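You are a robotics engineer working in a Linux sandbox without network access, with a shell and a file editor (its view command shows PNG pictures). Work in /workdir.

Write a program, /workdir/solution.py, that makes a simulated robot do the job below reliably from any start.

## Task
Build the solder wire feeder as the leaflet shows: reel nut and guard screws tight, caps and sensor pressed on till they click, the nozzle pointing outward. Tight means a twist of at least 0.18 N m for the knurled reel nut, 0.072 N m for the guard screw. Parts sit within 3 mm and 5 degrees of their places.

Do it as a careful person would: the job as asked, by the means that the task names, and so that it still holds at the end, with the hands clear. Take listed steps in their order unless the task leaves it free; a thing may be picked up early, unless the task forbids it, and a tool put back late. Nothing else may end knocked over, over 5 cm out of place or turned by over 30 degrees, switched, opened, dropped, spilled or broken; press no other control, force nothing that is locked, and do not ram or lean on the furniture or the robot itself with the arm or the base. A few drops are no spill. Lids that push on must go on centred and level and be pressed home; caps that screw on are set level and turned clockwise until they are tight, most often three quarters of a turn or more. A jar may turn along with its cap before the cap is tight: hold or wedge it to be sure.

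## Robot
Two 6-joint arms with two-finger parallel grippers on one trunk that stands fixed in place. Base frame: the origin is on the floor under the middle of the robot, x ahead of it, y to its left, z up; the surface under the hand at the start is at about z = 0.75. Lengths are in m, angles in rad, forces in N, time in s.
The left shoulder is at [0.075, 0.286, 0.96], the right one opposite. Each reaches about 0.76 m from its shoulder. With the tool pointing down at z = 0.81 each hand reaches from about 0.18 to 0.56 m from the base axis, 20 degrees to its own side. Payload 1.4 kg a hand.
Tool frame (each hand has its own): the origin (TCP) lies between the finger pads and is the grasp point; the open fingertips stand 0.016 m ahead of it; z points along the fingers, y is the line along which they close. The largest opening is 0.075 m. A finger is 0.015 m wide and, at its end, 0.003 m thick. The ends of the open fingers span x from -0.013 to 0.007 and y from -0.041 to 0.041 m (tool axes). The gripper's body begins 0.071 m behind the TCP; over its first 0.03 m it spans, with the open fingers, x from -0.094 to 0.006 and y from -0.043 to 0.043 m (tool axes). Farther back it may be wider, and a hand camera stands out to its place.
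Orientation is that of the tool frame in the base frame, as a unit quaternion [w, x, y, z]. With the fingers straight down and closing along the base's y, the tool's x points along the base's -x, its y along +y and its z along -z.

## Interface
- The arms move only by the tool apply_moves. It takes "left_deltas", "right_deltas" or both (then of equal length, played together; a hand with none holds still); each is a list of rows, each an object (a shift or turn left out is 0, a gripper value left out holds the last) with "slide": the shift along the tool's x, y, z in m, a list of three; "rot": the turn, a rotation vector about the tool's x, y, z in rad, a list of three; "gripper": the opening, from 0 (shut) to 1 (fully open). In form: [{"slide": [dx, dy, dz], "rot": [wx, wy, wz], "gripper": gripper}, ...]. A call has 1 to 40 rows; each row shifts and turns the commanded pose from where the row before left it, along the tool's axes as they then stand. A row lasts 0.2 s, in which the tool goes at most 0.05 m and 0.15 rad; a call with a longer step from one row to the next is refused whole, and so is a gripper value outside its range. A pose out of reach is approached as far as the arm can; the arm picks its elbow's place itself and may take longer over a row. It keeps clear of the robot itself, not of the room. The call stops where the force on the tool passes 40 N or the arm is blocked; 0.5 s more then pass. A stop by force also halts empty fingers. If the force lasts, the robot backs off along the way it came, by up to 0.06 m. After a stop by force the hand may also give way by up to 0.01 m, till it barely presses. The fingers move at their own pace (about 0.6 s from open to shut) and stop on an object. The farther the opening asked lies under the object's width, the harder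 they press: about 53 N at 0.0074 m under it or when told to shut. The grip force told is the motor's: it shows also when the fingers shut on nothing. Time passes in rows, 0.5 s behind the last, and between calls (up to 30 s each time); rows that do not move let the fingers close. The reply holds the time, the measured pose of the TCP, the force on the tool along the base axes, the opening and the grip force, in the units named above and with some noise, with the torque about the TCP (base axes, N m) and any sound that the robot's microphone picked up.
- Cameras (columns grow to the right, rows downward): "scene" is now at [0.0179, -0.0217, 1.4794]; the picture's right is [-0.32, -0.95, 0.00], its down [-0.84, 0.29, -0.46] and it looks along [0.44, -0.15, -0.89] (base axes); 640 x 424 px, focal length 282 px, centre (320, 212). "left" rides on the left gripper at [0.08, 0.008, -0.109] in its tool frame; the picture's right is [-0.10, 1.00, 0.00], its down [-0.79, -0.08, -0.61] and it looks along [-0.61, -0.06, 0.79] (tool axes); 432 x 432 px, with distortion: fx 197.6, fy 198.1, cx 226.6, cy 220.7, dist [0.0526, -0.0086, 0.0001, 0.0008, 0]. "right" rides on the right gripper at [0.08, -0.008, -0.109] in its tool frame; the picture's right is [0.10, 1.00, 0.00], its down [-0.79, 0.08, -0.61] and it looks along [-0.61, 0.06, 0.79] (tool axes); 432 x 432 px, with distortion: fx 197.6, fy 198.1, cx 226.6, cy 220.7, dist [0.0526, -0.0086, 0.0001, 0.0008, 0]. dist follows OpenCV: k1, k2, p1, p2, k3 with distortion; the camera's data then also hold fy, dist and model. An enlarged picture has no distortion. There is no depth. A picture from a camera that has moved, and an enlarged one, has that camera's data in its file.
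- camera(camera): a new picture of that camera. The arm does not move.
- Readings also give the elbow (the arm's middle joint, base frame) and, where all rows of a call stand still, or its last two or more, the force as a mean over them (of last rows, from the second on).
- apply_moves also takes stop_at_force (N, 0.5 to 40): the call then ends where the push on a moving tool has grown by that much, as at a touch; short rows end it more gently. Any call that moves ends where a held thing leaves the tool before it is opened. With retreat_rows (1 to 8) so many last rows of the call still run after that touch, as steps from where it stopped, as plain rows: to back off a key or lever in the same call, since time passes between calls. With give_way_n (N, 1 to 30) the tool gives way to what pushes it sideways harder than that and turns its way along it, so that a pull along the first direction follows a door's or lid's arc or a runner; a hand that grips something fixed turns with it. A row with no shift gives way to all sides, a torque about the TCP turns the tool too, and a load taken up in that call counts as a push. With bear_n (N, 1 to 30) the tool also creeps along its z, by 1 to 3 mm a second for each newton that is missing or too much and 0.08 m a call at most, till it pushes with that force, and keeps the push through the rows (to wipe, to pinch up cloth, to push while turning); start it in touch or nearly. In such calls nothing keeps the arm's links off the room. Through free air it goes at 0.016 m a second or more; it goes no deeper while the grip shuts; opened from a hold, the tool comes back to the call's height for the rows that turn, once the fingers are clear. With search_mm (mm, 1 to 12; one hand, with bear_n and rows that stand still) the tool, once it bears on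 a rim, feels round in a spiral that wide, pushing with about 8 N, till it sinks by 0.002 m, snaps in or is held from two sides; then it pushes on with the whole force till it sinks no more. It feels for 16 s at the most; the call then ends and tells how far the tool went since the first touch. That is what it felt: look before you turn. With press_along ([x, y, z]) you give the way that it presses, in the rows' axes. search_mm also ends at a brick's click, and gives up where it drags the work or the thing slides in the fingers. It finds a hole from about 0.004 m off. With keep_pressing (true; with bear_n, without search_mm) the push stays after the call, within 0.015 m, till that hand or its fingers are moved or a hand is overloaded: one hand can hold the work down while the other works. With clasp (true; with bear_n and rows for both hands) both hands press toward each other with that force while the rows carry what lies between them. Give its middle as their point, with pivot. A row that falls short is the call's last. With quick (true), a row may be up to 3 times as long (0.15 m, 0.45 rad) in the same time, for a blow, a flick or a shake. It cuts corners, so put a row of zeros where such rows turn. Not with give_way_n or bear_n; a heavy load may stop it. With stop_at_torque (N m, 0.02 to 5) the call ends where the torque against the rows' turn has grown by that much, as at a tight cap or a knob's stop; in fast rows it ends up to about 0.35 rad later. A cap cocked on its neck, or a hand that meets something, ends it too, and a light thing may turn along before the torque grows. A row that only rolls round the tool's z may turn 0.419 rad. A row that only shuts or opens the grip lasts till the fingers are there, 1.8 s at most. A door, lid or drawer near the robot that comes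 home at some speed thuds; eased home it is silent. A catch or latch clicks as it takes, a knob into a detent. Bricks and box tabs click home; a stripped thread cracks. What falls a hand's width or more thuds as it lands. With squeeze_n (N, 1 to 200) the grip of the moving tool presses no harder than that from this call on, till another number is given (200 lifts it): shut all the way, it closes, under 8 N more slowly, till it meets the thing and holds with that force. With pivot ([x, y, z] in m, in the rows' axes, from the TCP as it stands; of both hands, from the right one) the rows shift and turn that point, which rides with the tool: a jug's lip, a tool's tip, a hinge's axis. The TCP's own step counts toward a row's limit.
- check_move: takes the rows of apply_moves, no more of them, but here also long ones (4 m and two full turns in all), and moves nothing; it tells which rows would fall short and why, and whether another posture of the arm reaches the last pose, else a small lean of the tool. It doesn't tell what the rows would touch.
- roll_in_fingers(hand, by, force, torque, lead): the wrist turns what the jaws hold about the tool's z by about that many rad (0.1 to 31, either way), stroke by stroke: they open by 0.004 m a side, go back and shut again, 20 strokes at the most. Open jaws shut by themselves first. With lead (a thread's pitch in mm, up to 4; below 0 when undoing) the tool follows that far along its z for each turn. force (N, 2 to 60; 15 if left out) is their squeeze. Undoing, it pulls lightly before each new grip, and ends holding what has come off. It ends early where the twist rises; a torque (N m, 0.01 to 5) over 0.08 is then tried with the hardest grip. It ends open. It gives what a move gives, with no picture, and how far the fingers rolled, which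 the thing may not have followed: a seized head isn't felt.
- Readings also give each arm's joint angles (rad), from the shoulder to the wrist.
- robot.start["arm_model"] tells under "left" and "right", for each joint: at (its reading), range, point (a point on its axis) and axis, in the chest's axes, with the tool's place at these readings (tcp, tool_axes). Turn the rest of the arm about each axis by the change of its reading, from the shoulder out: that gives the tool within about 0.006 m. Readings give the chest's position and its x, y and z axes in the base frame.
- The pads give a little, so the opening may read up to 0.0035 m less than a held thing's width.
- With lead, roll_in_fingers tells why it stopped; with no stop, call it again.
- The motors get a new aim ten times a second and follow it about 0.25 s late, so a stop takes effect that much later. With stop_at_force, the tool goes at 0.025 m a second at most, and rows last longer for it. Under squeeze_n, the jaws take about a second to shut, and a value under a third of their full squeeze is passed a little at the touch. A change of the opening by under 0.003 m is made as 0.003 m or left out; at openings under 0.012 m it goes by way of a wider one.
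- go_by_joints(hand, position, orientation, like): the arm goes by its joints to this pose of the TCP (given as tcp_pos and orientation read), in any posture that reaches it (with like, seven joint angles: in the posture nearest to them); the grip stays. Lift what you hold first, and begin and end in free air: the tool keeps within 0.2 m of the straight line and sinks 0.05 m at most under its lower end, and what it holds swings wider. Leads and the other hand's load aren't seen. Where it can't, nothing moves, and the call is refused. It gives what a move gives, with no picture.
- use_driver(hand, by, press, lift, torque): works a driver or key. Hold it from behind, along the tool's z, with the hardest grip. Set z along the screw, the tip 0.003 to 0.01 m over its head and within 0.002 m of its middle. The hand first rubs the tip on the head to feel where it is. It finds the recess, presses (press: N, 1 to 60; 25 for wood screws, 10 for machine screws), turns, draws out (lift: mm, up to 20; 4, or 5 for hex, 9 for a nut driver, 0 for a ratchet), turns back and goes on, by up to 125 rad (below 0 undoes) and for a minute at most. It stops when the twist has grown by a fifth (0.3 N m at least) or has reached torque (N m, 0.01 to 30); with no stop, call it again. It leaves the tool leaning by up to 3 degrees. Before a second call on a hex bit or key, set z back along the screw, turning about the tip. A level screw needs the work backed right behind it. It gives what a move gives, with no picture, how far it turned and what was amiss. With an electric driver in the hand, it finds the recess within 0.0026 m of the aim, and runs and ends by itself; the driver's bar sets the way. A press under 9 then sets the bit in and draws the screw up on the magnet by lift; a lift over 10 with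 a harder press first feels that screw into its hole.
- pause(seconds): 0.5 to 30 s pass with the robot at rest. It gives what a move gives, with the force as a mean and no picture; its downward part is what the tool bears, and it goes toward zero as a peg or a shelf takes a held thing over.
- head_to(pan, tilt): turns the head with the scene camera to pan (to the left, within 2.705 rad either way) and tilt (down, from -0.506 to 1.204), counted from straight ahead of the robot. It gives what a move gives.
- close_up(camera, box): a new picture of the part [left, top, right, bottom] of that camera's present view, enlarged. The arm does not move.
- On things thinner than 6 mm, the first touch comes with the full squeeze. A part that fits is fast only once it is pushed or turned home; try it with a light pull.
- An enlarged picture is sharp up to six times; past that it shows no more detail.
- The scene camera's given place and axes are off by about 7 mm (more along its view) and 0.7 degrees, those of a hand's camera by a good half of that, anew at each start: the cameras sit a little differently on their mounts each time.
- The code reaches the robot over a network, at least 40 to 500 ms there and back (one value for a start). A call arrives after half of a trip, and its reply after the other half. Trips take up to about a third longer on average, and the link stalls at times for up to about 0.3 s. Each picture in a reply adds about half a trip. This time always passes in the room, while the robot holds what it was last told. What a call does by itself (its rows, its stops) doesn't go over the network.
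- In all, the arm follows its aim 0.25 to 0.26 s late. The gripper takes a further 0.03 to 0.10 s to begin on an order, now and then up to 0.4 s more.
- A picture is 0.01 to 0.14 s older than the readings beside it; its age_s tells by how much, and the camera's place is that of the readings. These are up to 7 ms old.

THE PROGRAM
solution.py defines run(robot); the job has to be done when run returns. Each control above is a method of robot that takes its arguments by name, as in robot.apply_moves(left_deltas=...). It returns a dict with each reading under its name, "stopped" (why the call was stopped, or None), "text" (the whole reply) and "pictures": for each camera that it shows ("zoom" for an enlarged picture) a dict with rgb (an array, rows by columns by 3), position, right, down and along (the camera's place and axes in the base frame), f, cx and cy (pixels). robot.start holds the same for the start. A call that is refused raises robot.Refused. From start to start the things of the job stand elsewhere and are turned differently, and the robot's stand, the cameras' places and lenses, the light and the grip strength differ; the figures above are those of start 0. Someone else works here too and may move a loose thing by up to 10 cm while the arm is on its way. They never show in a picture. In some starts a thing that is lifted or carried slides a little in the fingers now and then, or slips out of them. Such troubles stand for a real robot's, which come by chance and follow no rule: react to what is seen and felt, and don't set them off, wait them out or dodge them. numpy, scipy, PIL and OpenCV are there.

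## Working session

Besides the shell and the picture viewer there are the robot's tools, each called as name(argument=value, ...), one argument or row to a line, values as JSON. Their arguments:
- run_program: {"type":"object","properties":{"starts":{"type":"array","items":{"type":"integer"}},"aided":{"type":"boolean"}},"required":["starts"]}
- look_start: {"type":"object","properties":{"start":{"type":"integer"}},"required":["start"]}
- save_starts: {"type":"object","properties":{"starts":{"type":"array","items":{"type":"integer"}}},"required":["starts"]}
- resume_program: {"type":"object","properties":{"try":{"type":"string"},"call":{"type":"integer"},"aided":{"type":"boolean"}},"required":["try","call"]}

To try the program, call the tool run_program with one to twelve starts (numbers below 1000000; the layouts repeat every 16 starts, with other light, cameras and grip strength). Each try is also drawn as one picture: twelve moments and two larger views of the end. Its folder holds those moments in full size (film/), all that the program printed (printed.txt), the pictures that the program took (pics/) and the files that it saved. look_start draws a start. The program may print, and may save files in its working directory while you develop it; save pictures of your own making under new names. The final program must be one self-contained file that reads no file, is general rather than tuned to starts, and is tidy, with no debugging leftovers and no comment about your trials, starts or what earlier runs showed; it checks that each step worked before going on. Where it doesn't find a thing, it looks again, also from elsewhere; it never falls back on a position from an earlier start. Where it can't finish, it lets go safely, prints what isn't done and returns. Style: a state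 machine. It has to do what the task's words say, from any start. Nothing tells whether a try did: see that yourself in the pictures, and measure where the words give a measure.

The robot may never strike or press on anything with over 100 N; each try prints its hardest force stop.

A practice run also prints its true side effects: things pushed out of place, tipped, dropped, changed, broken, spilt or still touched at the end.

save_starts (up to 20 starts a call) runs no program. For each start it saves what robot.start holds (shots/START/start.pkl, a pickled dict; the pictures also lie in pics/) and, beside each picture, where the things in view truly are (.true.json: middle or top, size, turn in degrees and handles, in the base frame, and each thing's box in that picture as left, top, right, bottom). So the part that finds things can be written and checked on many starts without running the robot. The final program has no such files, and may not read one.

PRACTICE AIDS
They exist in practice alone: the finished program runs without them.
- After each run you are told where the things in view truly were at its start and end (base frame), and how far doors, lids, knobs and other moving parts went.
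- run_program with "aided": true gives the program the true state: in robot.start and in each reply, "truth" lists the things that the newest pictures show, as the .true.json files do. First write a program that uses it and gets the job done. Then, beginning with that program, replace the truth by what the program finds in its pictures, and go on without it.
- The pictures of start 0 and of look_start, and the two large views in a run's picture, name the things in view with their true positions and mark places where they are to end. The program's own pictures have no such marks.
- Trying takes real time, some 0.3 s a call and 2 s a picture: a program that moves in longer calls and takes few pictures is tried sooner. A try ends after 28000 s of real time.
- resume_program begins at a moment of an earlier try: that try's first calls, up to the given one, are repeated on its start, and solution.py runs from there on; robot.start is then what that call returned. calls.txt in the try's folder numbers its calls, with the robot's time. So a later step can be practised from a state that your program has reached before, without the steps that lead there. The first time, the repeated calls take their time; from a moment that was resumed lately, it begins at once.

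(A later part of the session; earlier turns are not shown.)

```bash
cd /workdir; cat > src/a_geom.py <<'E'
import cv2
import numpy as np
from numpy import cos, degrees, pi, radians, sin
from numpy.linalg import inv, norm
from scipy.spatial import ConvexHull
from scipy.spatial.transform import Rotation

MM = 0.001
UP = np.array([0.0, 0.0, 1.0])


# ---------------------------------------------------------------- poses

def rot(vector):
    return cv2.Rodrigues(np.asarray(vector, float))[0]


def rotvec(matrix):
    return Rotation.from_matrix(matrix[:3, :3]).as_rotvec()


def pose(turn=None, place=(0, 0, 0)):
    out = np.eye(4)
    out[:3, 3] = place
    if turn is not None:
        out[:3, :3] = turn
    return out


def shift(x=0.0, y=0.0, z=0.0):
    return pose(None, (x, y, z))


def rx(angle):
    return pose(rot((angle, 0, 0)))


def ry(angle):
    return pose(rot((0, angle, 0)))


def rz(angle):
    return pose(rot((0, 0, angle)))


def apply(frame, points):
    return np.asarray(points, float) @ frame[:3, :3].T + frame[:3, 3]


def unit(vector):
    return vector / (norm(vector, axis=-1, keepdims=True) + 1e-12)


def wrap(angle, period=2 * pi):
    return (angle + period / 2) % period - period / 2


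def heading(vector):
    return np.arctan2(vector[1], vector[0])


def angle_between(a, b):
    return np.arccos(np.clip(unit(a) @ unit(b), -1, 1))


def turn_onto(a, b):
    """The least rotation that takes direction a to direction b."""
    return rot(unit(np.cross(a, b)) * angle_between(a, b))


def blend(a, b, share):
    turn = a[:3, :3] @ rot(share * rotvec(a[:3, :3].T @ b[:3, :3]))
    return pose(turn, a[:3, 3] + share * (b[:3, 3] - a[:3, 3]))


def gap(a, b):
    """Distance and angle between two poses."""
    return norm(a[:3, 3] - b[:3, 3]), norm(rotvec(a[:3, :3].T @ b[:3, :3]))


E
cat > src/b_shape.py <<'E'
# ---------------------------------------------------------------- shapes

def circle(diameter, z, at=(0, 0), sides=36):
    a = np.arange(sides) * 2 * pi / sides
    return np.c_[at[0] + diameter / 2 * cos(a), at[1] + diameter / 2 * sin(a), z + 0 * a]


def rectangle(length, width, z, at=(0, 0), corner=0.0):
    points = []
    for k, (sx, sy) in enumerate(((1, 1), (-1, 1), (-1, -1), (1, -1))):
        for a in (k + np.linspace(0, 1, 4 if corner else 1)) * pi / 2:
            points.append((at[0] + sx * (length / 2 - corner) + corner * cos(a),
                           at[1] + sy * (width / 2 - corner) + corner * sin(a), z))
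    return np.array(points)


def cylinder(diameter, low, high, at=(0, 0), bevel=0.0, sides=36):
    rings = [(diameter - 2 * bevel, low), (diameter, low + bevel),
             (diameter, high - bevel), (diameter - 2 * bevel, high)]
    return np.vstack([circle(d, z, at, sides) for d, z in rings])


def block(length, width, low, high, at=(0, 0), bevel=0.0, corner=0.0):
    rings = [(bevel, low), (0, low + bevel), (0, high - bevel), (bevel, high)]
    return np.vstack([rectangle(length - 2 * b, width - 2 * b, z, at, max(corner - b, 0))
                      for b, z in rings])


class Shape:
    """Convex solids and closed lines on their upper faces, given in mm, kept as points along edges."""

    def __init__(self, solids, marks=(), hidden=(), spacing=1.0):
        self.planes, self.corners, samples = [], [], []
        for owner, points in enumerate(list(solids) + list(hidden)):
            hull = ConvexHull(np.unique(np.round(points, 4), axis=0) * MM)
            self.planes.append(np.unique(np.round(hull.equations, 6), axis=0))
            self.corners.append(hull.points[hull.vertices])
            if owner >= len(solids):
                continue
            for face, others in enumerate(hull.neighbors):
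                for k, other in enumerate(others):
                    one, two = hull.equations[[face, other], :3]
                    if other > face and one @ two < 0.9999:
                        ends = hull.points[np.delete(hull.simplices[face], k)]
                        samples += self.along(*ends, one, two, owner, spacing)
        for line in marks:
            for a, b in zip(line * MM, np.roll(line * MM, -1, axis=0)):
                samples += self.along(a, b, UP, 0 * UP, -1, spacing)
        (self.point, self.tangent, self.face, self.other_face,
         self.owner, self.length) = map(np.array, zip(*samples))
        everything = np.vstack(self.corners)
        self.low, self.high = everything.min(0), everything.max(0)
        self.middle = (self.low + self.high) / 2

    @staticmethod
    def along(a, b, face, other_face, owner, spacing):
        count = max(1, round(norm(b - a) / (spacing * MM)))
        return [(a + (b - a) * (k + 0.5) / count, unit(b - a), face, other_face, owner, norm(b - a) / count)
                for k in range(count)]

    def hides(self, eye, points, margin=0.0, owner=None):
        """Which points lie behind this shape as seen from the eye, all in the shape's frame."""
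        hidden = np.zeros(len(points), bool)
        ray = eye - points
        for k, planes in enumerate(self.planes):
            start = points @ planes[:, :3].T + planes[:, 3] - margin
            rate = ray @ planes[:, :3].T
            cross = -start / np.where(abs(rate) < 1e-12, 1e-12, rate)
            enter = np.where(rate < 0, cross, 0).max(1).clip(0.004)
            leave = np.where(rate >= 0, cross, 1).min(1)
            hidden |= (enter < leave) & (True if owner is None else owner != k)
        return hidden

    def edges(self, eye):
        """Indices of the points on outlines and marks that the eye sees."""
        ray = unit(eye - self.point)
        one, two = (ray * self.face).sum(1), (ray * self.other_face).sum(1)
        index = np.flatnonzero(np.where(self.owner < 0, one > 0.15, one * two < 0))
        return index[~self.hides(eye, self.point[index], owner=self.owner[index])]

    def distance(self, points):
        """A lower bound of each point's distance from the shape; negative inside."""
        return np.min([(points @ p[:, :3].T + p[:, 3]).max(1) for p in self.planes], axis=0)


E
cat > src/c_view.py <<'E'
# ---------------------------------------------------------------- pictures

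class View:
    """An undistorted picture and the pose of its camera."""

    def __init__(self, picture, camera):
        self.rgb, self.camera = picture["rgb"], camera
        self.f, self.centre = picture["f"], np.array([picture["cx"], picture["cy"]]) - 0.5
        self.size = np.array(self.rgb.shape[1::-1])
        if "dist" in picture:
            lens = np.array([[self.f, 0, self.centre[0]], [0, picture["fy"], self.centre[1]], [0, 0, 1]])
            plain = np.array([[self.f, 0, self.centre[0]], [0, self.f, self.centre[1]], [0, 0, 1]])
            self.rgb = cv2.undistort(self.rgb, lens, np.array(picture["dist"], float), None, plain)
        self.tone = cv2.GaussianBlur(np.sqrt(self.rgb.astype(np.float32) + 6) * 16, (0, 0), 0.9)
        self.flow = None

    @property
    def eye(self):
        return self.camera[:3, 3]

    def pixel(self, points):
        seen = apply(inv(self.camera), points)
        return seen[..., :2] / seen[..., 2:].clip(1e-3) * self.f + self.centre

    def ray(self, pixels):
        flat = (np.asarray(pixels, float) - self.centre) / self.f
        return np.concatenate([flat, np.ones_like(flat[..., :1])], -1) @ self.camera[:3, :3].T

    def on_level(self, pixels, z):
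        ray = self.ray(pixels)
        return self.eye + ray * (z - self.eye[2]) / ray[..., 2:].clip(None, -1e-3)

    def holds(self, pixels, border=0):
        return ((pixels > border) & (pixels < self.size - 1 - border)).all(-1)

    def scale(self, point):
        """Pixels to the metre at that point."""
        return self.f / max(apply(inv(self.camera), point)[2], 0.02)

    def mask(self, shape, frame, grow=0):
        out = np.zeros(self.rgb.shape[:2], np.uint8)
        for corners in shape.corners:
            outline = self.pixel(apply(frame, corners)).clip(-4000, 4000)
            cv2.fillConvexPoly(out, cv2.convexHull(np.int32(outline * 8)), 1, shift=3)
        if grow:
            disc = cv2.getStructuringElement(cv2.MORPH_ELLIPSE, (2 * abs(grow) + 1,) * 2)
            out = cv2.dilate(out, disc) if grow > 0 else cv2.erode(out, disc)
        return out > 0

    def directions(self):
        """Per pixel, the doubled angle of the edge there, as a vector no longer than 1."""
        if self.flow is None:
            gx, gy = (cv2.Sobel(self.tone, cv2.CV_32F, *d) / 8 for d in ((1, 0), (0, 1)))
            xx, yy, xy = (gx * gx).sum(2), (gy * gy).sum(2), (gx * gy).sum(2)
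            self.flow = np.dstack([xx - yy, 2 * xy]) / (xx + yy + 25)[..., None]
        return self.flow

    def outline(self, shape, frame, others=(), most=500):
        """Visible edge points of a shape: in its own frame, in pixels, with their normals and lengths."""
        index = shape.edges(apply(inv(frame), self.eye))
        points = apply(frame, shape.point[index])
        keep = self.holds(self.pixel(points), 3)
        for other, where, margin in others:
            back = inv(where)
            keep[keep] = ~other.hides(apply(back, self.eye), apply(back, points[keep]), margin)
        index, points = index[keep], points[keep]
        step = len(index) // most + 1
        index, points = index[::step], points[::step]
        pixels = self.pixel(points)
        way = self.pixel(points + shape.tangent[index] @ frame[:3, :3].T * 1e-4) - pixels
        length = norm(way, axis=1) * 1e4 * shape.length[index] * step
        return shape.point[index], pixels, unit(way)[:, ::-1] * (1, -1), length

    def nearest_edges(self, pixels, normals, reach):
        """Offset along each normal to the likeliest edge, and that edge's strength from 0 to 1."""
        half = int(2.5 * reach) + 3
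        steps = np.arange(-half, half + 1)
        line = pixels[:, None] + steps[:, None] * normals[:, None]
        profile = 0
        for aside in (-1.2, 0, 1.2):
            at = np.float32(line + aside * (normals[:, None, ::-1] * (1, -1)))
            profile += cv2.remap(self.tone, at, None, cv2.INTER_LINEAR, borderMode=cv2.BORDER_REPLICATE) / 3
        slope = norm(profile[:, 2:] - profile[:, :-2], axis=2) / 2
        before, middle, after = slope[:, :-2], slope[:, 1:-1], slope[:, 2:]
        strength = middle ** 2 / (middle ** 2 + 25) * (middle >= before) * (middle > after)
        offset = steps[2:-2] + (before - after) / (2 * (before - 2 * middle + after)).clip(None, -1e-6)
        offset = np.where(strength > 0, offset, steps[2:-2])
        best = (strength * middle ** 0.5 * np.exp(-0.5 * (offset / reach) ** 2)).argmax(1)
        rows = np.arange(len(pixels))
        return offset[rows, best], strength[rows, best]


def slide_match(view, shape, frame, others, span):
    """Shift a shape across the line of sight, by up to span, to where its edges fit best."""
    _, pixels, normals, length = view.outline(shape, frame, others)
    if len(pixels) < 8:
        return frame, 0.0
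    middle = apply(frame, shape.middle)
    scale = view.scale(middle)
    radius = int(min(span * scale, 260)) + 2
    low = pixels.min(0).astype(int) - 1
    high = np.minimum(pixels.max(0).astype(int) + 3, view.size)
    stencil = np.zeros((high[1] - low[1], high[0] - low[0], 2), np.float32)
    doubled = np.c_[normals[:, 0] ** 2 - normals[:, 1] ** 2, 2 * normals[:, 0] * normals[:, 1]]
    column, row = np.int32(pixels - low + 0.5).T
    np.add.at(stencil, (row, column), doubled * length[:, None] / length.sum())
    flow = cv2.copyMakeBorder(view.directions(), *[radius] * 4, cv2.BORDER_CONSTANT)
    score = cv2.matchTemplate(flow[low[1]:high[1] + 2 * radius, low[0]:high[0] + 2 * radius], stencil, cv2.TM_CCORR)
    steps = np.arange(-radius, radius + 1)
    score = cv2.GaussianBlur(score, (0, 0), 1.2) * (1 - 0.25 * (steps ** 2 + steps[:, None] ** 2) / radius ** 2)
    _, best, _, place = cv2.minMaxLoc(score)
    move = view.camera[:3, :2] @ (np.array(place) - radius) / scale
    return shift(*move) @ frame, best


class Fit:
    """A shape's pose, fitted to the edges in one or more views.

    leeway is the doubt about the expected pose: along and about the given axes."""

    def __init__(self, views, shape, start, leeway, others=(), expected=None, axes=np.eye(3), reach=7.0):
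        expected = start if expected is None else expected
        prior = np.diag(1 / np.square(leeway))
        self.pose, self.quality, self.length = start, 0.0, 0.0
        self.doubt = inv(prior)
        for width in np.r_[np.geomspace(reach, 1.6, 6), 1.4, 1.2, 1.2]:
            middle = apply(self.pose, shape.middle)
            slopes, offsets, strengths, lengths = [], [], [], []
            for view in views:
                points, pixels, normals, length = view.outline(shape, self.pose, others)
                if len(points) < 4:
                    continue
                offset, strength = view.nearest_edges(pixels, normals, width)
                points = apply(self.pose, points)
                depth = apply(inv(view.camera), points)[:, 2:]
                pull = np.c_[normals * view.f, -((pixels - view.centre) * normals).sum(1)] / depth
                pull = pull @ view.camera[:3, :3].T
                slopes.append(np.c_[pull @ axes, np.cross(points - middle, pull) @ axes])
                offsets.append(offset)
                strengths.append(strength)
                lengths.append(length)
            if not slopes:
                return
            slope, offset, strength, length = map(np.concatenate, (slopes, offsets, strengths, lengths))
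            drift = np.r_[(middle - apply(expected, shape.middle)) @ axes,
                          rotvec(self.pose[:3, :3] @ expected[:3, :3].T) @ axes]
            step = np.zeros(6)
            for _ in range(4):
                miss = (offset - slope @ step) / (0.6 * width)
                weight = strength * length / 12 / (1 + miss ** 2) ** 2 / (0.5 * width) ** 2
                normal = slope.T @ (slope * weight[:, None]) + prior
                step = np.linalg.solve(normal, slope.T @ (weight * offset) - prior @ drift)
            self.pose = pose(rot(axes @ step[3:]), middle + axes @ step[:3]) @ shift(*-middle) @ self.pose
        self.doubt = inv(normal)
        self.length = length.sum()
        self.quality = (length * np.minimum(2 * strength, 1) * (abs(offset - slope @ step) < 1.5)).sum() / self.length


E
cat > dv.py <<'E'
import pickle, json, glob, os
def load(*names):
    g={}
    for n in names: exec(compile(open(f'/workdir/src/{n}.py').read(),n,'exec'),g)
    return g
globals().update(load('a_geom','b_shape','c_view'))
def campose(pic): return pose(np.array([pic['right'],pic['down'],pic['along']]).T,pic['position'])
def ortho(T):
    T=T.copy(); T[:3,:3]=Rotation.from_matrix(T[:3,:3]).as_matrix(); return T
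def view_of(pic): return View(pic,ortho(campose(pic)))
def view_file(f):
    p=json.load(open(f+'.json')); p['rgb']=cv2.imread(f+'.png')[...,::-1].copy(); return view_of(p)
def readpose(r,h):
    w,x,y,z=r[h+'_orientation']; return pose(Rotation.from_quat([x,y,z,w]).as_matrix(),r[h+'_tcp_pos'])
def draw(v,items,k=1,others=()):
    im=cv2.resize(v.rgb,None,fx=k,fy=k,interpolation=cv2.INTER_CUBIC)
    for sh,T in items:
        _,px,n,l=v.outline(sh,T,others,most=5000)
        for p in px: cv2.circle(im,tuple(np.int32(((p+.5)*k-.5)*8)),4,(255,0,255),-1,cv2.LINE_AA,3)
    return im
def sheet(ims,cols,f='tmp/a.png',scale=1):
    h=max(i.shape[0] for i in ims); w=max(i.shape[1] for i in ims)
    M=np.zeros((h*((len(ims)+cols-1)//cols),w*cols,3),np.uint8)
    for k,i in enumerate(ims): M[k//cols*h:k//cols*h+i.shape[0],k%cols*w:k%cols*w+i.shape[1]]=i
    if scale!=1: M=cv2.resize(M,None,fx=scale,fy=scale,interpolation=cv2.INTER_AREA)
    cv2.imwrite(f,M[...,::-1])
np.set_printoptions(precision=2,suppress=True,linewidth=170)
E
cat > t1.py <<'E'
from dv import *
S=pickle.load(open('runs/008_start13/shots.pkl','rb'))
c=[s for s in S if s['tag']=='chassis']
C0=shift(0.388,-0.169,0.75)@rz(radians(-96))
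H=40
plate=Shape([],[rectangle(230,96,H,corner=4)],[block(230,96,30,H)],spacing=2)
ims=[];poses=[]
for k in range(4):
    vs=[view_of(s['pic']) for s in c[5*k+1:5*k+5]]
    T,sc=slide_match(vs[0],plate,C0,(),.02)
    f=Fit(vs[:1],plate,T,[.01]*3+[.06]*3,reach=14)
    f=Fit(vs,plate,f.pose,[.01]*3+[.06]*3,reach=7)
    print(sc,f.quality,(f.pose[:3,3]-C0[:3,3])*1000,degrees(rotvec(f.pose@inv(C0))))
    poses.append(f.pose)
    # rectify to plate plane
    X,Y=np.meshgrid(np.arange(-120,120,.25),np.arange(52,-52,-.25))
    P=apply(f.pose,np.dstack([X,Y,X*0+H])*MM); out=np.zeros(X.shape+(3,),np.uint8)
    for v in vs:
        uv=np.float32(v.pixel(P)); m=v.holds(uv); out[m]=cv2.remap(v.rgb,uv,None,cv2.INTER_CUBIC)[m]
    for x in range(-120,120,10): cv2.line(out,((x+120)*4,0),((x+120)*4,8 if x%50 else 416),(255,0,0),1)
    cv2.line(out,(0,208),(960,208),(255,0,0),1)
    ims.append(out)
sheet(ims,2)
pickle.dump(poses,open('tmp/poses.pkl','wb'))
E
python3 t1.py
```

```text
0.25485064779310396 0.9383130490683549 [ 8.77 -8.73  5.33] [-1.9  -1.35  2.72]
0.18547806458530267 0.9282932241846997 [11.91  4.38  7.92] [-0.78 -1.8   3.07]
0.30005149481261806 0.9680543293560917 [-3.99 -9.28  3.77] [-1.43 -0.18  2.79]
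0.2993414983969688 0.9479809708018287 [ 6.92 -8.67 10.52] [-2.7  -1.57  1.09]
```

View /workdir/tmp/a.png

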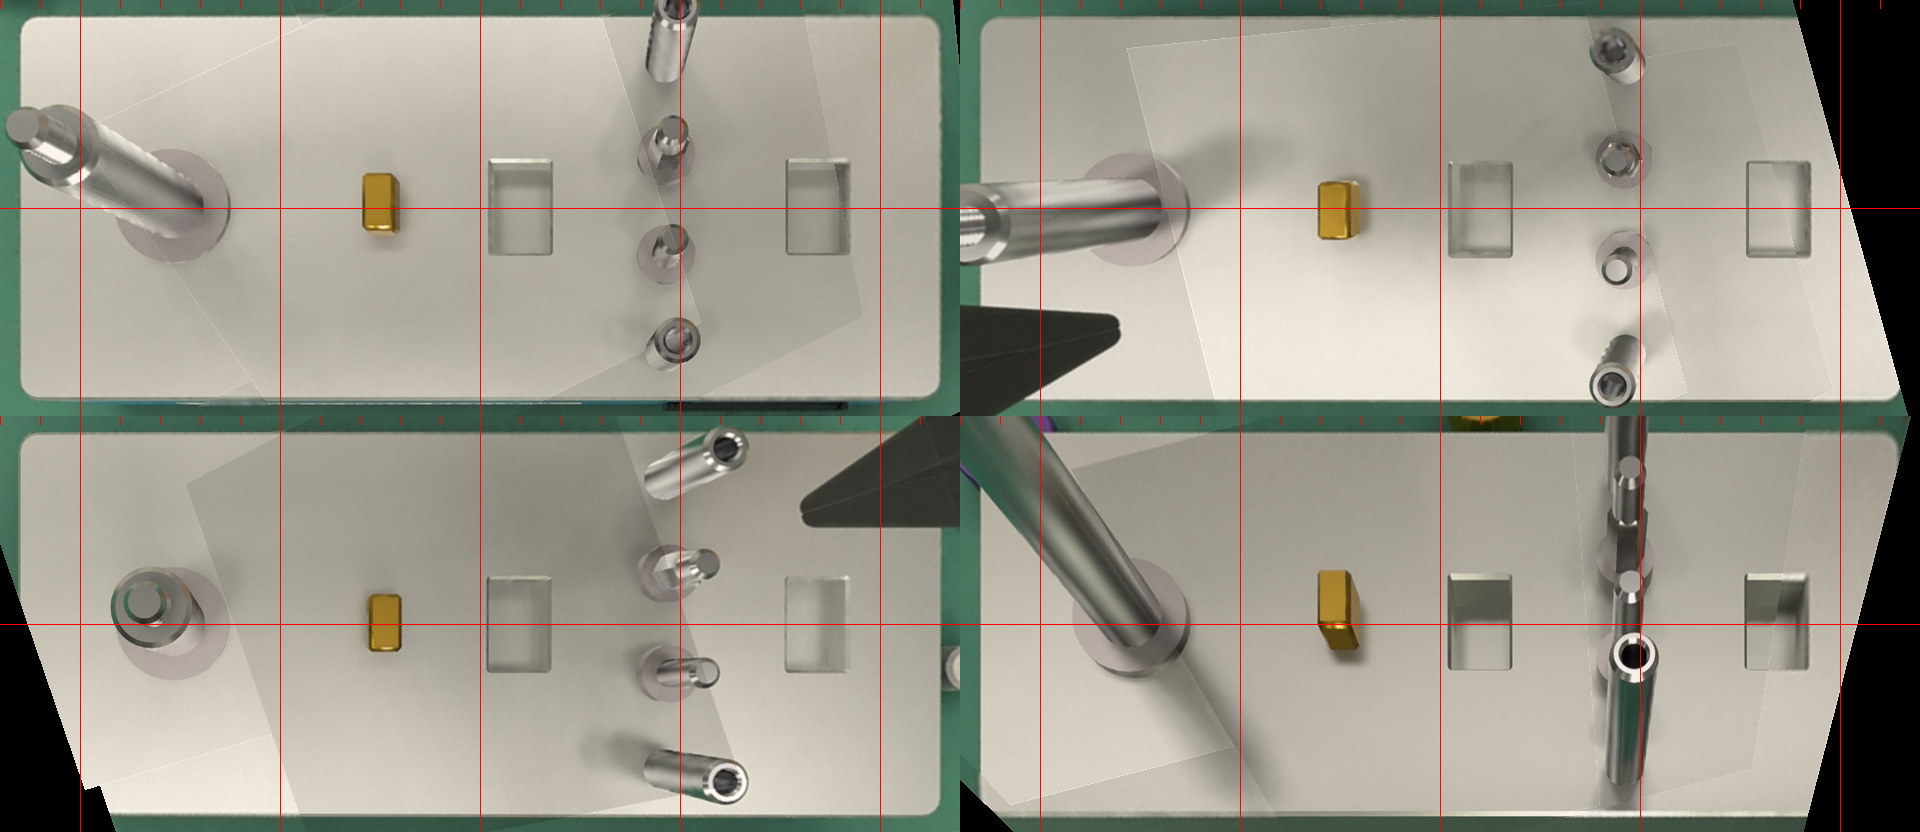

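```bash
cd /workdir; cat > dimfit.py <<'E'
from dv import *
from scipy.spatial import cKDTree
def dimfit(build,par,free,groups,reaches=(6,4,3,2,1.5,1.5),leeway=(.01,)*3+(.06,)*3,sig=3.0):
    """groups: list of [views,pose,others]"""
    par=dict(par); p0=dict(par)
    for w in reaches:
        sh=build(**par); meas=[]
        for g in groups:
            m=[]
            for v in g[0]:
                _,px,n,l=v.outline(sh,g[1],g[2],most=700)
                if len(px)<4: m.append(None); continue
                o,s=v.nearest_edges(px,n,w); m.append((px,n,o,s*l/12))
            meas.append(m)
        def move(sh2,gi,T):
            out=[]
            for v,m in zip(groups[gi][0],meas[gi]):
                if m is None: continue
                _,px,n,l=v.outline(sh2,T,(),most=9000)
                dbl=lambda n:np.c_[n[:,0]**2-n[:,1]**2,2*n[:,0]*n[:,1]]*8
                d,j=cKDTree(np.c_[px,dbl(n)]).query(np.c_[m[0],dbl(m[1])])
                r=((px[j]-m[0])*n[j]).sum(1)*np.sign((n[j]*m[1]).sum(1))
                out.append(np.where(d<12,r,0))
            return np.concatenate(out)
        G=len(groups); base=[move(sh,i,groups[i][1]) for i in range(G)]
        o=np.concatenate([m[2] for ms in meas for m in ms if m]); wt=np.concatenate([m[3] for ms in meas for m in ms if m])
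        J=np.zeros((len(o),len(free)+6*G)); e=0.08
        for k,nm in enumerate(free):
            s2=build(**{**par,nm:par[nm]+e})
            J[:,k]=np.concatenate([move(s2,i,groups[i][1])-base[i] for i in range(G)])/e
        def pert(T,d):
            c=apply(T,sh.middle); return pose(rot(d[3:]),c+d[:3])@shift(*-c)@T
        a=0
        for i in range(G):
            for k in range(6):
                d=np.zeros(6); d[k]=1e-4 if k<3 else 1e-3
                J[a:a+len(base[i]),len(free)+6*i+k]=(move(sh,i,pert(groups[i][1],d))-base[i])/d[k]
            a+=len(base[i])
        J[:,:len(free)]=J[:,:len(free)].clip(-15,15)
        P=np.diag(np.r_[[1/sig**2]*len(free),np.tile(1/np.square(leeway),G)]); x=np.zeros(J.shape[1])
        dr=np.r_[[par[n]-p0[n] for n in free],np.zeros(6*G)]
        for _ in range(5):
            W=wt/(1+((o-J@x)/(.6*w))**2)**2/(.5*w)**2
            N=J.T@(J*W[:,None])+P; x=np.linalg.solve(N,J.T@(W*o)-P@dr)
        for k,nm in enumerate(free): par[nm]+=x[k]
        for i in range(G): groups[i][1]=pert(groups[i][1],x[len(free)+6*i:][:6])
    sd=np.sqrt(np.diag(inv(N)))
    print(' '.join(f'{n}={par[n]:.2f}({sd[k]:.2f})' for k,n in enumerate(free)),'inl %.2f'%((wt*(abs(o)<1)).sum()/wt.sum()))
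    return par
E
cat > t2.py <<'E'
from dimfit import *
S=pickle.load(open('runs/008_start13/shots.pkl','rb'))
c=[s for s in S if s['tag']=='chassis']
poses=pickle.load(open('tmp/poses.pkl','rb'))
H=40
def build(L,W,sx,fd,fh,sd,sh,td,th,cx,cl,cw,ch,p1,p2,pl,pw,rx_,ry_,rfd,rfh,pd,ph,qy,qd,qh,hole):
    solids=[cylinder(fd,H-1,H+fh,(sx,0)),cylinder(sd,H,H+sh,(sx,0),1),cylinder(td,H+sh-2,H+th,(sx,0),1),block(cl,cw,H-2,H+ch,(cx,0),0.8)]
    marks=[rectangle(L,W,H,corner=4.5),rectangle(pl,pw,H,(p1,0)),rectangle(pl,pw,H,(p2,0)),circle(td-2,H+th,(sx,0))]
    for s in(1,-1):
        solids+=[cylinder(rfd,H-1,H+rfh,(rx_,s*ry_)),cylinder(pd,H,H+ph,(rx_,s*ry_),1),cylinder(qd,H-2,H+qh,(rx_,s*qy),1)]
        marks+=[circle(hole,H+qh,(rx_,s*qy)),circle(pd-2,H+ph,(rx_,s*ry_))]
    return Shape(solids,marks,[block(230,96,0,H)],spacing=1.5)
par=dict(L=230,W=96,sx=-77,fd=28,fh=2,sd=16,sh=60,td=8,th=72,cx=-24,cl=8,cw=14,ch=9,p1=10,p2=84.3,pl=16,pw=24,rx_=46.5,ry_=12.25,rfd=14,rfh=3,pd=7,ph=24,qy=35.5,qd=10,qh=36,hole=5.5)
tips=Shape([block(20,12,-60,17)])
G=[]
for k in range(4):
    vs=[view_of(s['pic']) for s in c[5*k+1:5*k+5]]
    G.append([vs,poses[k],[(tips,readpose(c[5*k]['r'],'right'),.006)]])
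# triangulate tops from rectified picks
def tri(pts):
    A=np.zeros((3,3));b=np.zeros(3)
    for k,(u,v) in pts.items():
        P=np.array([(u%960)/4-120,52-(v%416)/4,H]); e=apply(inv(poses[k]),G[k][0][0].eye)*1000
        d=unit(P-e); M=np.eye(3)-np.outer(d,d); A+=M;b+=M@e
    return np.linalg.solve(A,b)-(0,0,H)
print('thread',tri({0:(22,127),2:(145,605)}))
print('post-',tri({0:(678,340),1:(1612,385),2:(727,782),3:(1635,655)}))
print('post+',tri({1:(1613,50),2:(727,447)}))
print('pin-',tri({0:(673,238),1:(1616,271),2:(707,673),3:(1630,581)}))
print('pin+',tri({0:(672,129),1:(1616,160),2:(707,564),3:(1630,467)}))
print('conn',tri({0:(377,202),1:(1335,211),2:(385,622),3:(1333,597)}))
pickle.dump(0,open('tmp/x','wb'))
import sys
if len(sys.argv)>1:
    par.update(eval(sys.argv[1]))
    par=dimfit(build,par,[k for k in par if k not in('L',)],G,(4,3,2,1.5,1.5))
    sh=build(**par)
    sheet([draw(G[k][0][j],[(sh,G[k][1])],others=G[k][2]) for k,j in((0,1),(1,1),(2,1),(3,0),(3,1),(3,2),(1,2),(0,3))],4)
    pickle.dump([g[1] for g in G],open('tmp/poses2.pkl','wb'))
E
python3 t2.py
```

```text
thread [-76.9   -0.17  65.81]
post- [ 46.15 -36.09  33.27]
post+ [46.28 36.31 31.91]
pin- [ 45.96 -12.46  24.12]
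pin+ [45.94 12.29 23.78]
conn [-24.2   -0.02   6.76]
```

```bash
cd /workdir; sed -i 's/^H=40$/H=46/; s/^poses=pickle.load(open(.tmp\/poses.pkl.,.rb.))/poses=[p@shift(0,0,-.006) for p in pickle.load(open("tmp\/poses.pkl","rb"))]/' t2.py; time python3 t2.py "dict(th=66,sh=53,rx_=46,ry_=12.4,qy=36,qh=33,ch=7)" | tail -1
```

```text
W=96.15(0.04) sx=-76.06(0.06) fd=28.24(0.12) fh=2.55(0.17) sd=16.05(0.05) sh=55.40(0.13) td=7.98(0.05) th=66.97(0.08) cx=-23.94(0.06) cl=7.22(0.12) cw=13.47(0.12) ch=8.80(0.24) p1=10.01(0.05) p2=84.46(0.07) pl=16.24(0.04) pw=22.72(0.06) rx_=46.14(0.06) ry_=12.32(0.02) rfd=14.08(0.07) rfh=4.85(0.19) pd=6.90(0.04) ph=24.22(0.07) qy=35.94(0.03) qd=9.90(0.04) qh=33.19(0.08) hole=5.34(0.07) inl 0.87
real	2m5.241s
user	3m26.473s
sys	0m27.752s
```

View /workdir/tmp/a.png

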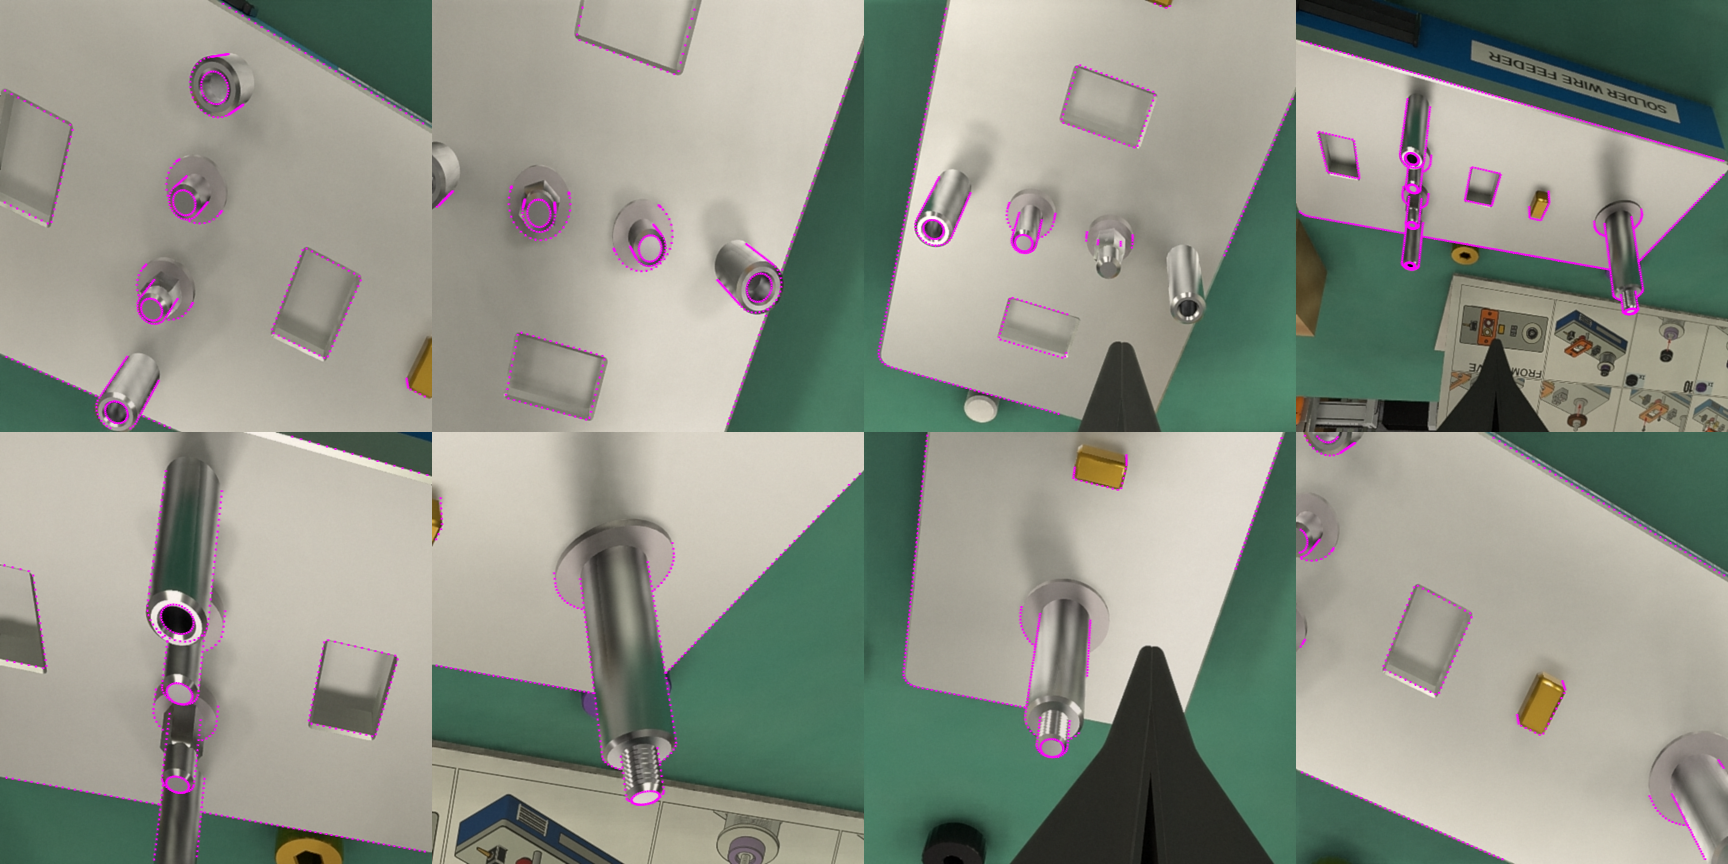

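```bash
cd /workdir; export OMP_NUM_THREADS=1 OPENBLAS_NUM_THREADS=1; cat > t3.py <<'E'
from dv import *
S=pickle.load(open('runs/008_start13/shots.pkl','rb'))
c=[s for s in S if s['tag']=='chassis']
for k in range(4):
  for ref in (0,1):
    a=view_of(c[5*k+ref]['pic']); out=[]
    for j in (2,3,4):
        b=view_of(c[5*k+j]['pic'])
        U=np.dstack(np.meshgrid(np.arange(432.),np.arange(432.)))
        uv=np.float32(a.pixel(b.eye+b.ray(U)))
        A=cv2.remap(a.rgb,uv,None,cv2.INTER_CUBIC)[...,0].astype(np.float32)
        B=cv2.GaussianBlur(b.rgb[...,0].astype(np.float32),(0,0),b.f/a.f*.6)
        try:
            _,W=cv2.findTransformECC(A,B,np.eye(2,3,dtype=np.float32),cv2.MOTION_TRANSLATION,(3,50,1e-5),np.uint8(a.holds(uv,3)))
            out.append(W[:,2]*a.f/b.f)
        except Exception as e: pass
    print(k,ref,a.f,b.f,np.array(out).ravel())
E
python3 t3.py
python3 - <<'E'
s=open('t2.py').read()
s=s.replace("solids=[cylinder(fd,H-1,H+fh,(sx,0)),","solids=[np.vstack([rectangle(L,W,H-bv,corner=cr),rectangle(L-2*bv,W-2*bv,H,corner=cr-bv)]),cylinder(fd,H,H+fh,(sx,0)),")
s=s.replace("block(cl,cw,H-2,H+ch,(cx,0),0.8)","block(cl,cw,H,H+ch,(cx,0),0.8)").replace("rectangle(L,W,H,corner=4.5),","").replace("cylinder(rfd,H-1,","cylinder(rfd,H,").replace("cylinder(qd,H-2,H+qh,(rx_,s*qy),1)","np.vstack([circle(qd,H,(rx_,s*qy)),cylinder(qd,H,H+qh,(rx_,s*qy),1)])")
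s=s.replace("def build(L,W,","def build(bv,cr,L,W,").replace("dict(L=230,","dict(bv=1,cr=4.5,L=230,").replace("[block(230,96,0,H)]","[block(226,92,0,H-2)]")
s=s.replace("circle(td-2,H+th,","circle(td-2,H+th+.01,").replace("if k not in('L',)","if k not in('L','W')").replace("(4,3,2,1.5,1.5)","(5,4,3,2,1.5)")
open('t2.py','w').write(s)
E
time python3 t2.py "dict(th=67,sh=55,sx=-76,rx_=46,ry_=12.3,qy=36,qh=33,ch=8,rfh=4,cl=7,cw=13.5,p2=84)" | tail -1
```

```text
0 0 197.6 858.8 [-0.11 -0.12 -0.11 -0.14 -0.06 -0.21]
0 1 348.3 858.8 [-0.06 -0.1  -0.13 -0.13 -0.06 -0.2 ]
1 0 197.6 857.4 [-0.23 -0.07 -0.09 -0.32 -0.21 -0.12]
1 1 348.5 857.4 [-0.26 -0.03 -0.15 -0.24 -0.29 -0.06]
2 0 197.6 858.8 [-0.01 -0.25 -0.2  -0.31 -0.06 -0.24]
2 1 348.5 858.8 [ 0.05 -0.19 -0.12 -0.23 -0.   -0.12]
3 0 197.6 861.5 [-0.08 -0.09 -0.15 -0.   -0.09 -0.06]
3 1 348.3 861.5 [-0.    0.05 -0.14 -0.03 -0.08  0.12]
bv=0.83(0.05) cr=4.87(0.23) sx=-76.18(0.05) fd=28.15(0.06) fh=1.88(0.02) sd=15.99(0.04) sh=54.60(0.13) td=7.95(0.05) th=66.13(0.09) cx=-23.90(0.06) cl=7.71(0.09) cw=13.61(0.11) ch=7.95(0.23) p1=9.85(0.05) p2=84.00(0.06) pl=16.19(0.03) pw=24.23(0.05) rx_=45.86(0.05) ry_=12.31(0.02) rfd=14.10(0.05) rfh=4.13(0.18) pd=6.89(0.04) ph=23.44(0.08) qy=35.96(0.03) qd=9.92(0.04) qh=32.47(0.09) hole=5.28(0.06) inl 0.88
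real	1m41.607s
user	1m23.504s
sys	0m18.062s
```

View /workdir/tmp/a.png

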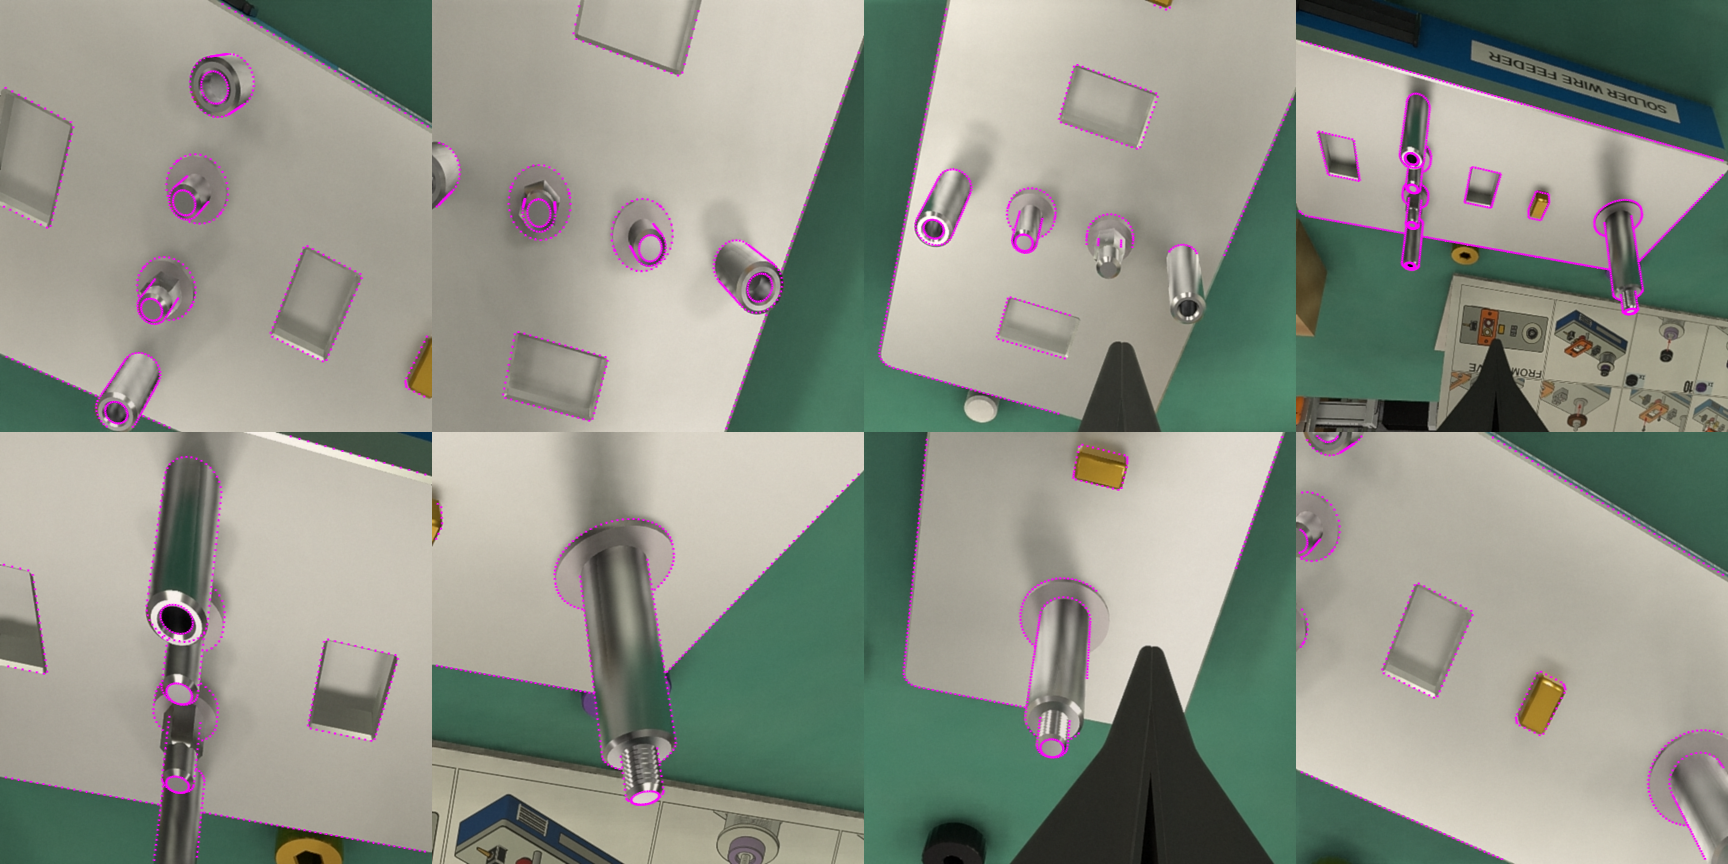

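```bash
cd /workdir; export OMP_NUM_THREADS=1 OPENBLAS_NUM_THREADS=1
cat > t4.py <<'E'
from dimfit import *
import sys
D='runs/007_start13/pics/'
def ring(D,h,b,bore): return Shape([cylinder(D,0,h,bevel=b)],[circle(bore,h)])
def pinch(D,h,b,bore,w): return Shape([cylinder(D,0,h,bevel=b)],[circle(bore,h),circle(w,h)])
def drive(D,h,b,bore,top): return Shape([cylinder(D,0,h,bevel=b)],[circle(bore,h,sides=6),circle(top,h)])
def cap(D,h,b): return Shape([np.vstack([circle(D-.6,0),circle(D,.3),circle(D,h-b),circle(D-2*b,h)])],[circle(D-2*b,h)])
def reel(D,h,t,bore,core): return Shape([cylinder(D,0,t,bevel=.3),cylinder(D,h-t,h,bevel=.3),cylinder(core,t,h-t)],[circle(bore,h)])
def inlet(l,w,h,b): return Shape([block(l,w,0,h,bevel=b)])
def nozzle(l,w,h,b,tz,tl,d0,d1): return Shape([block(l,w,0,h,bevel=b),apply(shift(0,0,tz)@ry(pi/2),np.vstack([circle(d0,10,sides=16),circle(d1,tl,sides=16)]))],hidden=[apply(shift(0,0,tz)@ry(pi/2),cylinder(9,7,10,sides=6))])
def sensor(l,w,h,b,hb,pw,pl): return Shape([block(l,w,0,hb,bevel=b)]+[block(pl,pw,hb,h,(0,s*(w-pw)/2),bevel=b) for s in(1,-1)])
def guard(l,w,h,t,cr,wl,ww,hole,hy,b): return Shape([block(l,w,h-t,h,bevel=b,corner=cr)],[rectangle(wl,ww,h),circle(hole,h,(0,hy)),circle(hole,h,(0,-hy))])
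def screw(D,hh,L,d,b,bz): return Shape([np.vstack([circle(D,L),circle(D,L+hh-bz),circle(D-2*b,L+hh)]),cylinder(d,0,L,bevel=.4)],spacing=.5)
def at(x,y,yaw): return shift(x,y,.75)@rz(radians(yaw))
J={'disc':(ring,dict(D=40,h=8,b=.4,bore=18),'b bore h',at(.325,.115,0),[6]),
'nut':(ring,dict(D=28,h=15,b=.6,bore=9.6),'b bore h',at(.435,.06,0),[44]),
'reel':(reel,dict(D=56,h=36,t=2,bore=18,core=48),'t bore core',at(.223,-.11,0),[84]),
'pinch':(pinch,dict(D=24,h=12,b=.8,bore=9,w=14.4),'b bore w h',at(.249,-.193,0),[94]),
'drive':(drive,dict(D=24,h=12,b=.3,bore=11.5,top=23),'b bore top',at(.49,-.184,-105),[90]),
'cap':(cap,dict(D=13,h=10,b=1.2),'b h',at(.363,-.315,0),[116]),
'inlet':(inlet,dict(l=14,w=22,h=28,b=.8),'b l h',at(.239,.004,69),[12,17,22]),
'nozzle':(nozzle,dict(l=14,w=22,h=28,b=.8,tz=19,tl=30,d0=4.6,d1=2.4),'b l h tz tl d0 d1',at(.238,.158,-115)@shift(-.0115),[28,33,38]),
'sensor':(sensor,dict(l=16,w=28,h=22,b=.8,hb=12,pw=10,pl=16),'b l h hb pw pl',at(.332,.191,78)@shift(0,0,.008)@ry(pi/2)@shift(0,0,-.011),[50,55,60]),
'guard':(guard,dict(l=46,w=92,h=8,t=4,cr=6,wl=25,ww=45,hole=6,hy=36,b=.5),'l t cr wl ww hole hy b',at(.341,-.512,-5),[100,105,110]),
'screw':(screw,dict(D=8.4,hh=4,L=12,d=4,b=1.5,bz=1.5),'D hh d b bz',at(.374,.018,128)@shift(0,0,.003)@ry(radians(78))@shift(0,0,-.008),[66,71,76]),
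}
ims=[]
for n,(f,par,free,T,pics) in J.items():
    sh=f(**par); G=[]
    for k in pics:
        v=view_file(D+'%03d_zoom'%k); best=None
        c=apply(T,sh.middle)
        for yaw in ([0] if n not in('sensor','screw','drive') else np.arange(0,360,90) if n!='drive' else (0,15,30,45)):
            T1=shift(*c)@rz(radians(yaw))@shift(*-c)@T
            T1,sc=slide_match(v,sh,T1,(),.02)
            F=Fit([v],sh,T1,[.008]*3+[.04,.04,.1],reach=10)
            F=Fit([v],sh,F.pose,[.008]*3+[.04,.04,.1],reach=5,expected=T1)
            if best is None or F.quality>best[0].quality: best=(F,yaw)
        F=best[0]; G.append([[v],F.pose,()])
        print(n,k,'yaw',best[1],'q %.2f'%F.quality,(apply(F.pose,sh.middle)-c)*1000,degrees(rotvec(F.pose@inv(T))))
    par=dimfit(f,par,free.split(),G,(4,3,2,1.5),sig=1.5)
    for g in G[:2]:
        im=draw(g[0][0],[(f(**par),g[1])]); u=np.int32(g[0][0].pixel(apply(g[1],sh.middle))).clip(160,272); ims.append(im[u[1]-160:u[1]+160,u[0]-160:u[0]+160])
sheet(ims,6)
E
time python3 t4.py
```

```text
disc 6 yaw 0 q 0.95 [-7.85  0.12  2.9 ] [-0.46  1.4   2.85]
b=0.72(0.31) bore=18.05(0.14) h=8.73(0.30) inl 0.93
nut 44 yaw 0 q 0.65 [-3.57 -4.17 -5.32] [-0.31 -2.63 -0.22]
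b=1.56(0.51) bore=9.56(0.16) h=14.72(0.94) inl 0.69
reel 84 yaw 0 q 0.87 [7.18 1.81 1.76] [-0.84 -1.18 -1.62]
t=1.95(0.25) bore=18.24(0.12) core=47.46(0.23) inl 0.78
pinch 94 yaw 0 q 0.96 [ 6.22 -3.17  0.97] [-1.49 -1.35  2.67]
b=0.77(0.24) bore=9.01(0.11) w=14.72(0.13) h=11.93(0.36) inl 0.97
drive 90 yaw 0 q 0.73 [8.75 3.74 2.23] [-0.43 -1.25  3.08]
b=0.25(0.15) bore=12.00(0.11) top=23.79(0.07) inl 0.90
cap 116 yaw 0 q 0.78 [ 0.6  -7.22  1.45] [-2.61 -0.51  0.63]
b=1.18(0.09) h=9.89(0.34) inl 0.86
inlet 12 yaw 0 q 0.93 [-7.98 -1.72 -2.12] [1.59 3.27 0.72]
inlet 17 yaw 0 q 0.84 [-6.64 -4.39  1.48] [-1.26  3.72  3.39]
inlet 22 yaw 0 q 0.97 [-6.87  1.12 -2.34] [-0.28 -1.36  2.92]
b=-0.13(0.34) l=13.54(0.21) h=29.09(0.58) inl 0.86
nozzle 28 yaw 0 q 0.73 [-8.22 -0.85  1.51] [-1.17  0.51  0.88]
nozzle 33 yaw 0 q 0.70 [-4.63 -5.9   1.65] [-1.46  0.54  0.32]
nozzle 38 yaw 0 q 0.86 [-5.33  2.02  0.19] [-1.34  1.48  1.46]
b=-0.15(0.18) l=13.16(0.15) h=29.15(0.45) tz=19.65(0.42) tl=30.91(0.40) d0=5.13(0.12) d1=2.40(0.09) inl 0.86
sensor 50 yaw 180 q 0.72 [-5.38 -1.92 -2.12] [   1.64   -1.76 -178.44]
sensor 55 yaw 180 q 0.82 [-2.34 -5.84  0.31] [  -0.94   -6.87 -179.23]
sensor 60 yaw 180 q 0.92 [-4.2   3.76  0.9 ] [  -2.39   -9.41 -178.44]
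b=0.54(0.08) l=15.18(0.26) h=22.09(0.08) hb=11.75(0.08) pw=10.03(0.04) pl=15.61(0.25) inl 0.87
guard 100 yaw 0 q 0.86 [-5.18 -9.33  1.12] [-2.97 -2.91  3.14]
guard 105 yaw 0 q 0.82 [ 1.29 -7.06  3.34] [-4.17 -1.71  2.58]
guard 110 yaw 0 q 0.80 [-9.08 -5.05  0.81] [-1.43  2.88  2.79]
l=46.74(0.59) t=1.94(0.25) cr=4.83(0.54) wl=26.05(0.36) ww=44.13(0.56) hole=5.22(0.17) hy=36.32(0.47) b=-0.32(0.63) inl 0.89
screw 66 yaw 90 q 0.42 [-3.78 -2.48  0.73] [ 0.06  0.3  91.02]
screw 71 yaw 270 q 0.42 [-5.66 -2.93 -8.23] [  0.18  -0.02 -89.8 ]
screw 76 yaw 90 q 0.42 [-1.83  1.27  1.04] [ 0.04 -0.26 92.02]
D=8.74(0.23) hh=3.92(0.22) d=4.00(0.16) b=1.79(0.34) bz=1.69(0.25) inl 0.56
real	0m13.915s
user	0m13.594s
sys	0m0.164s
```

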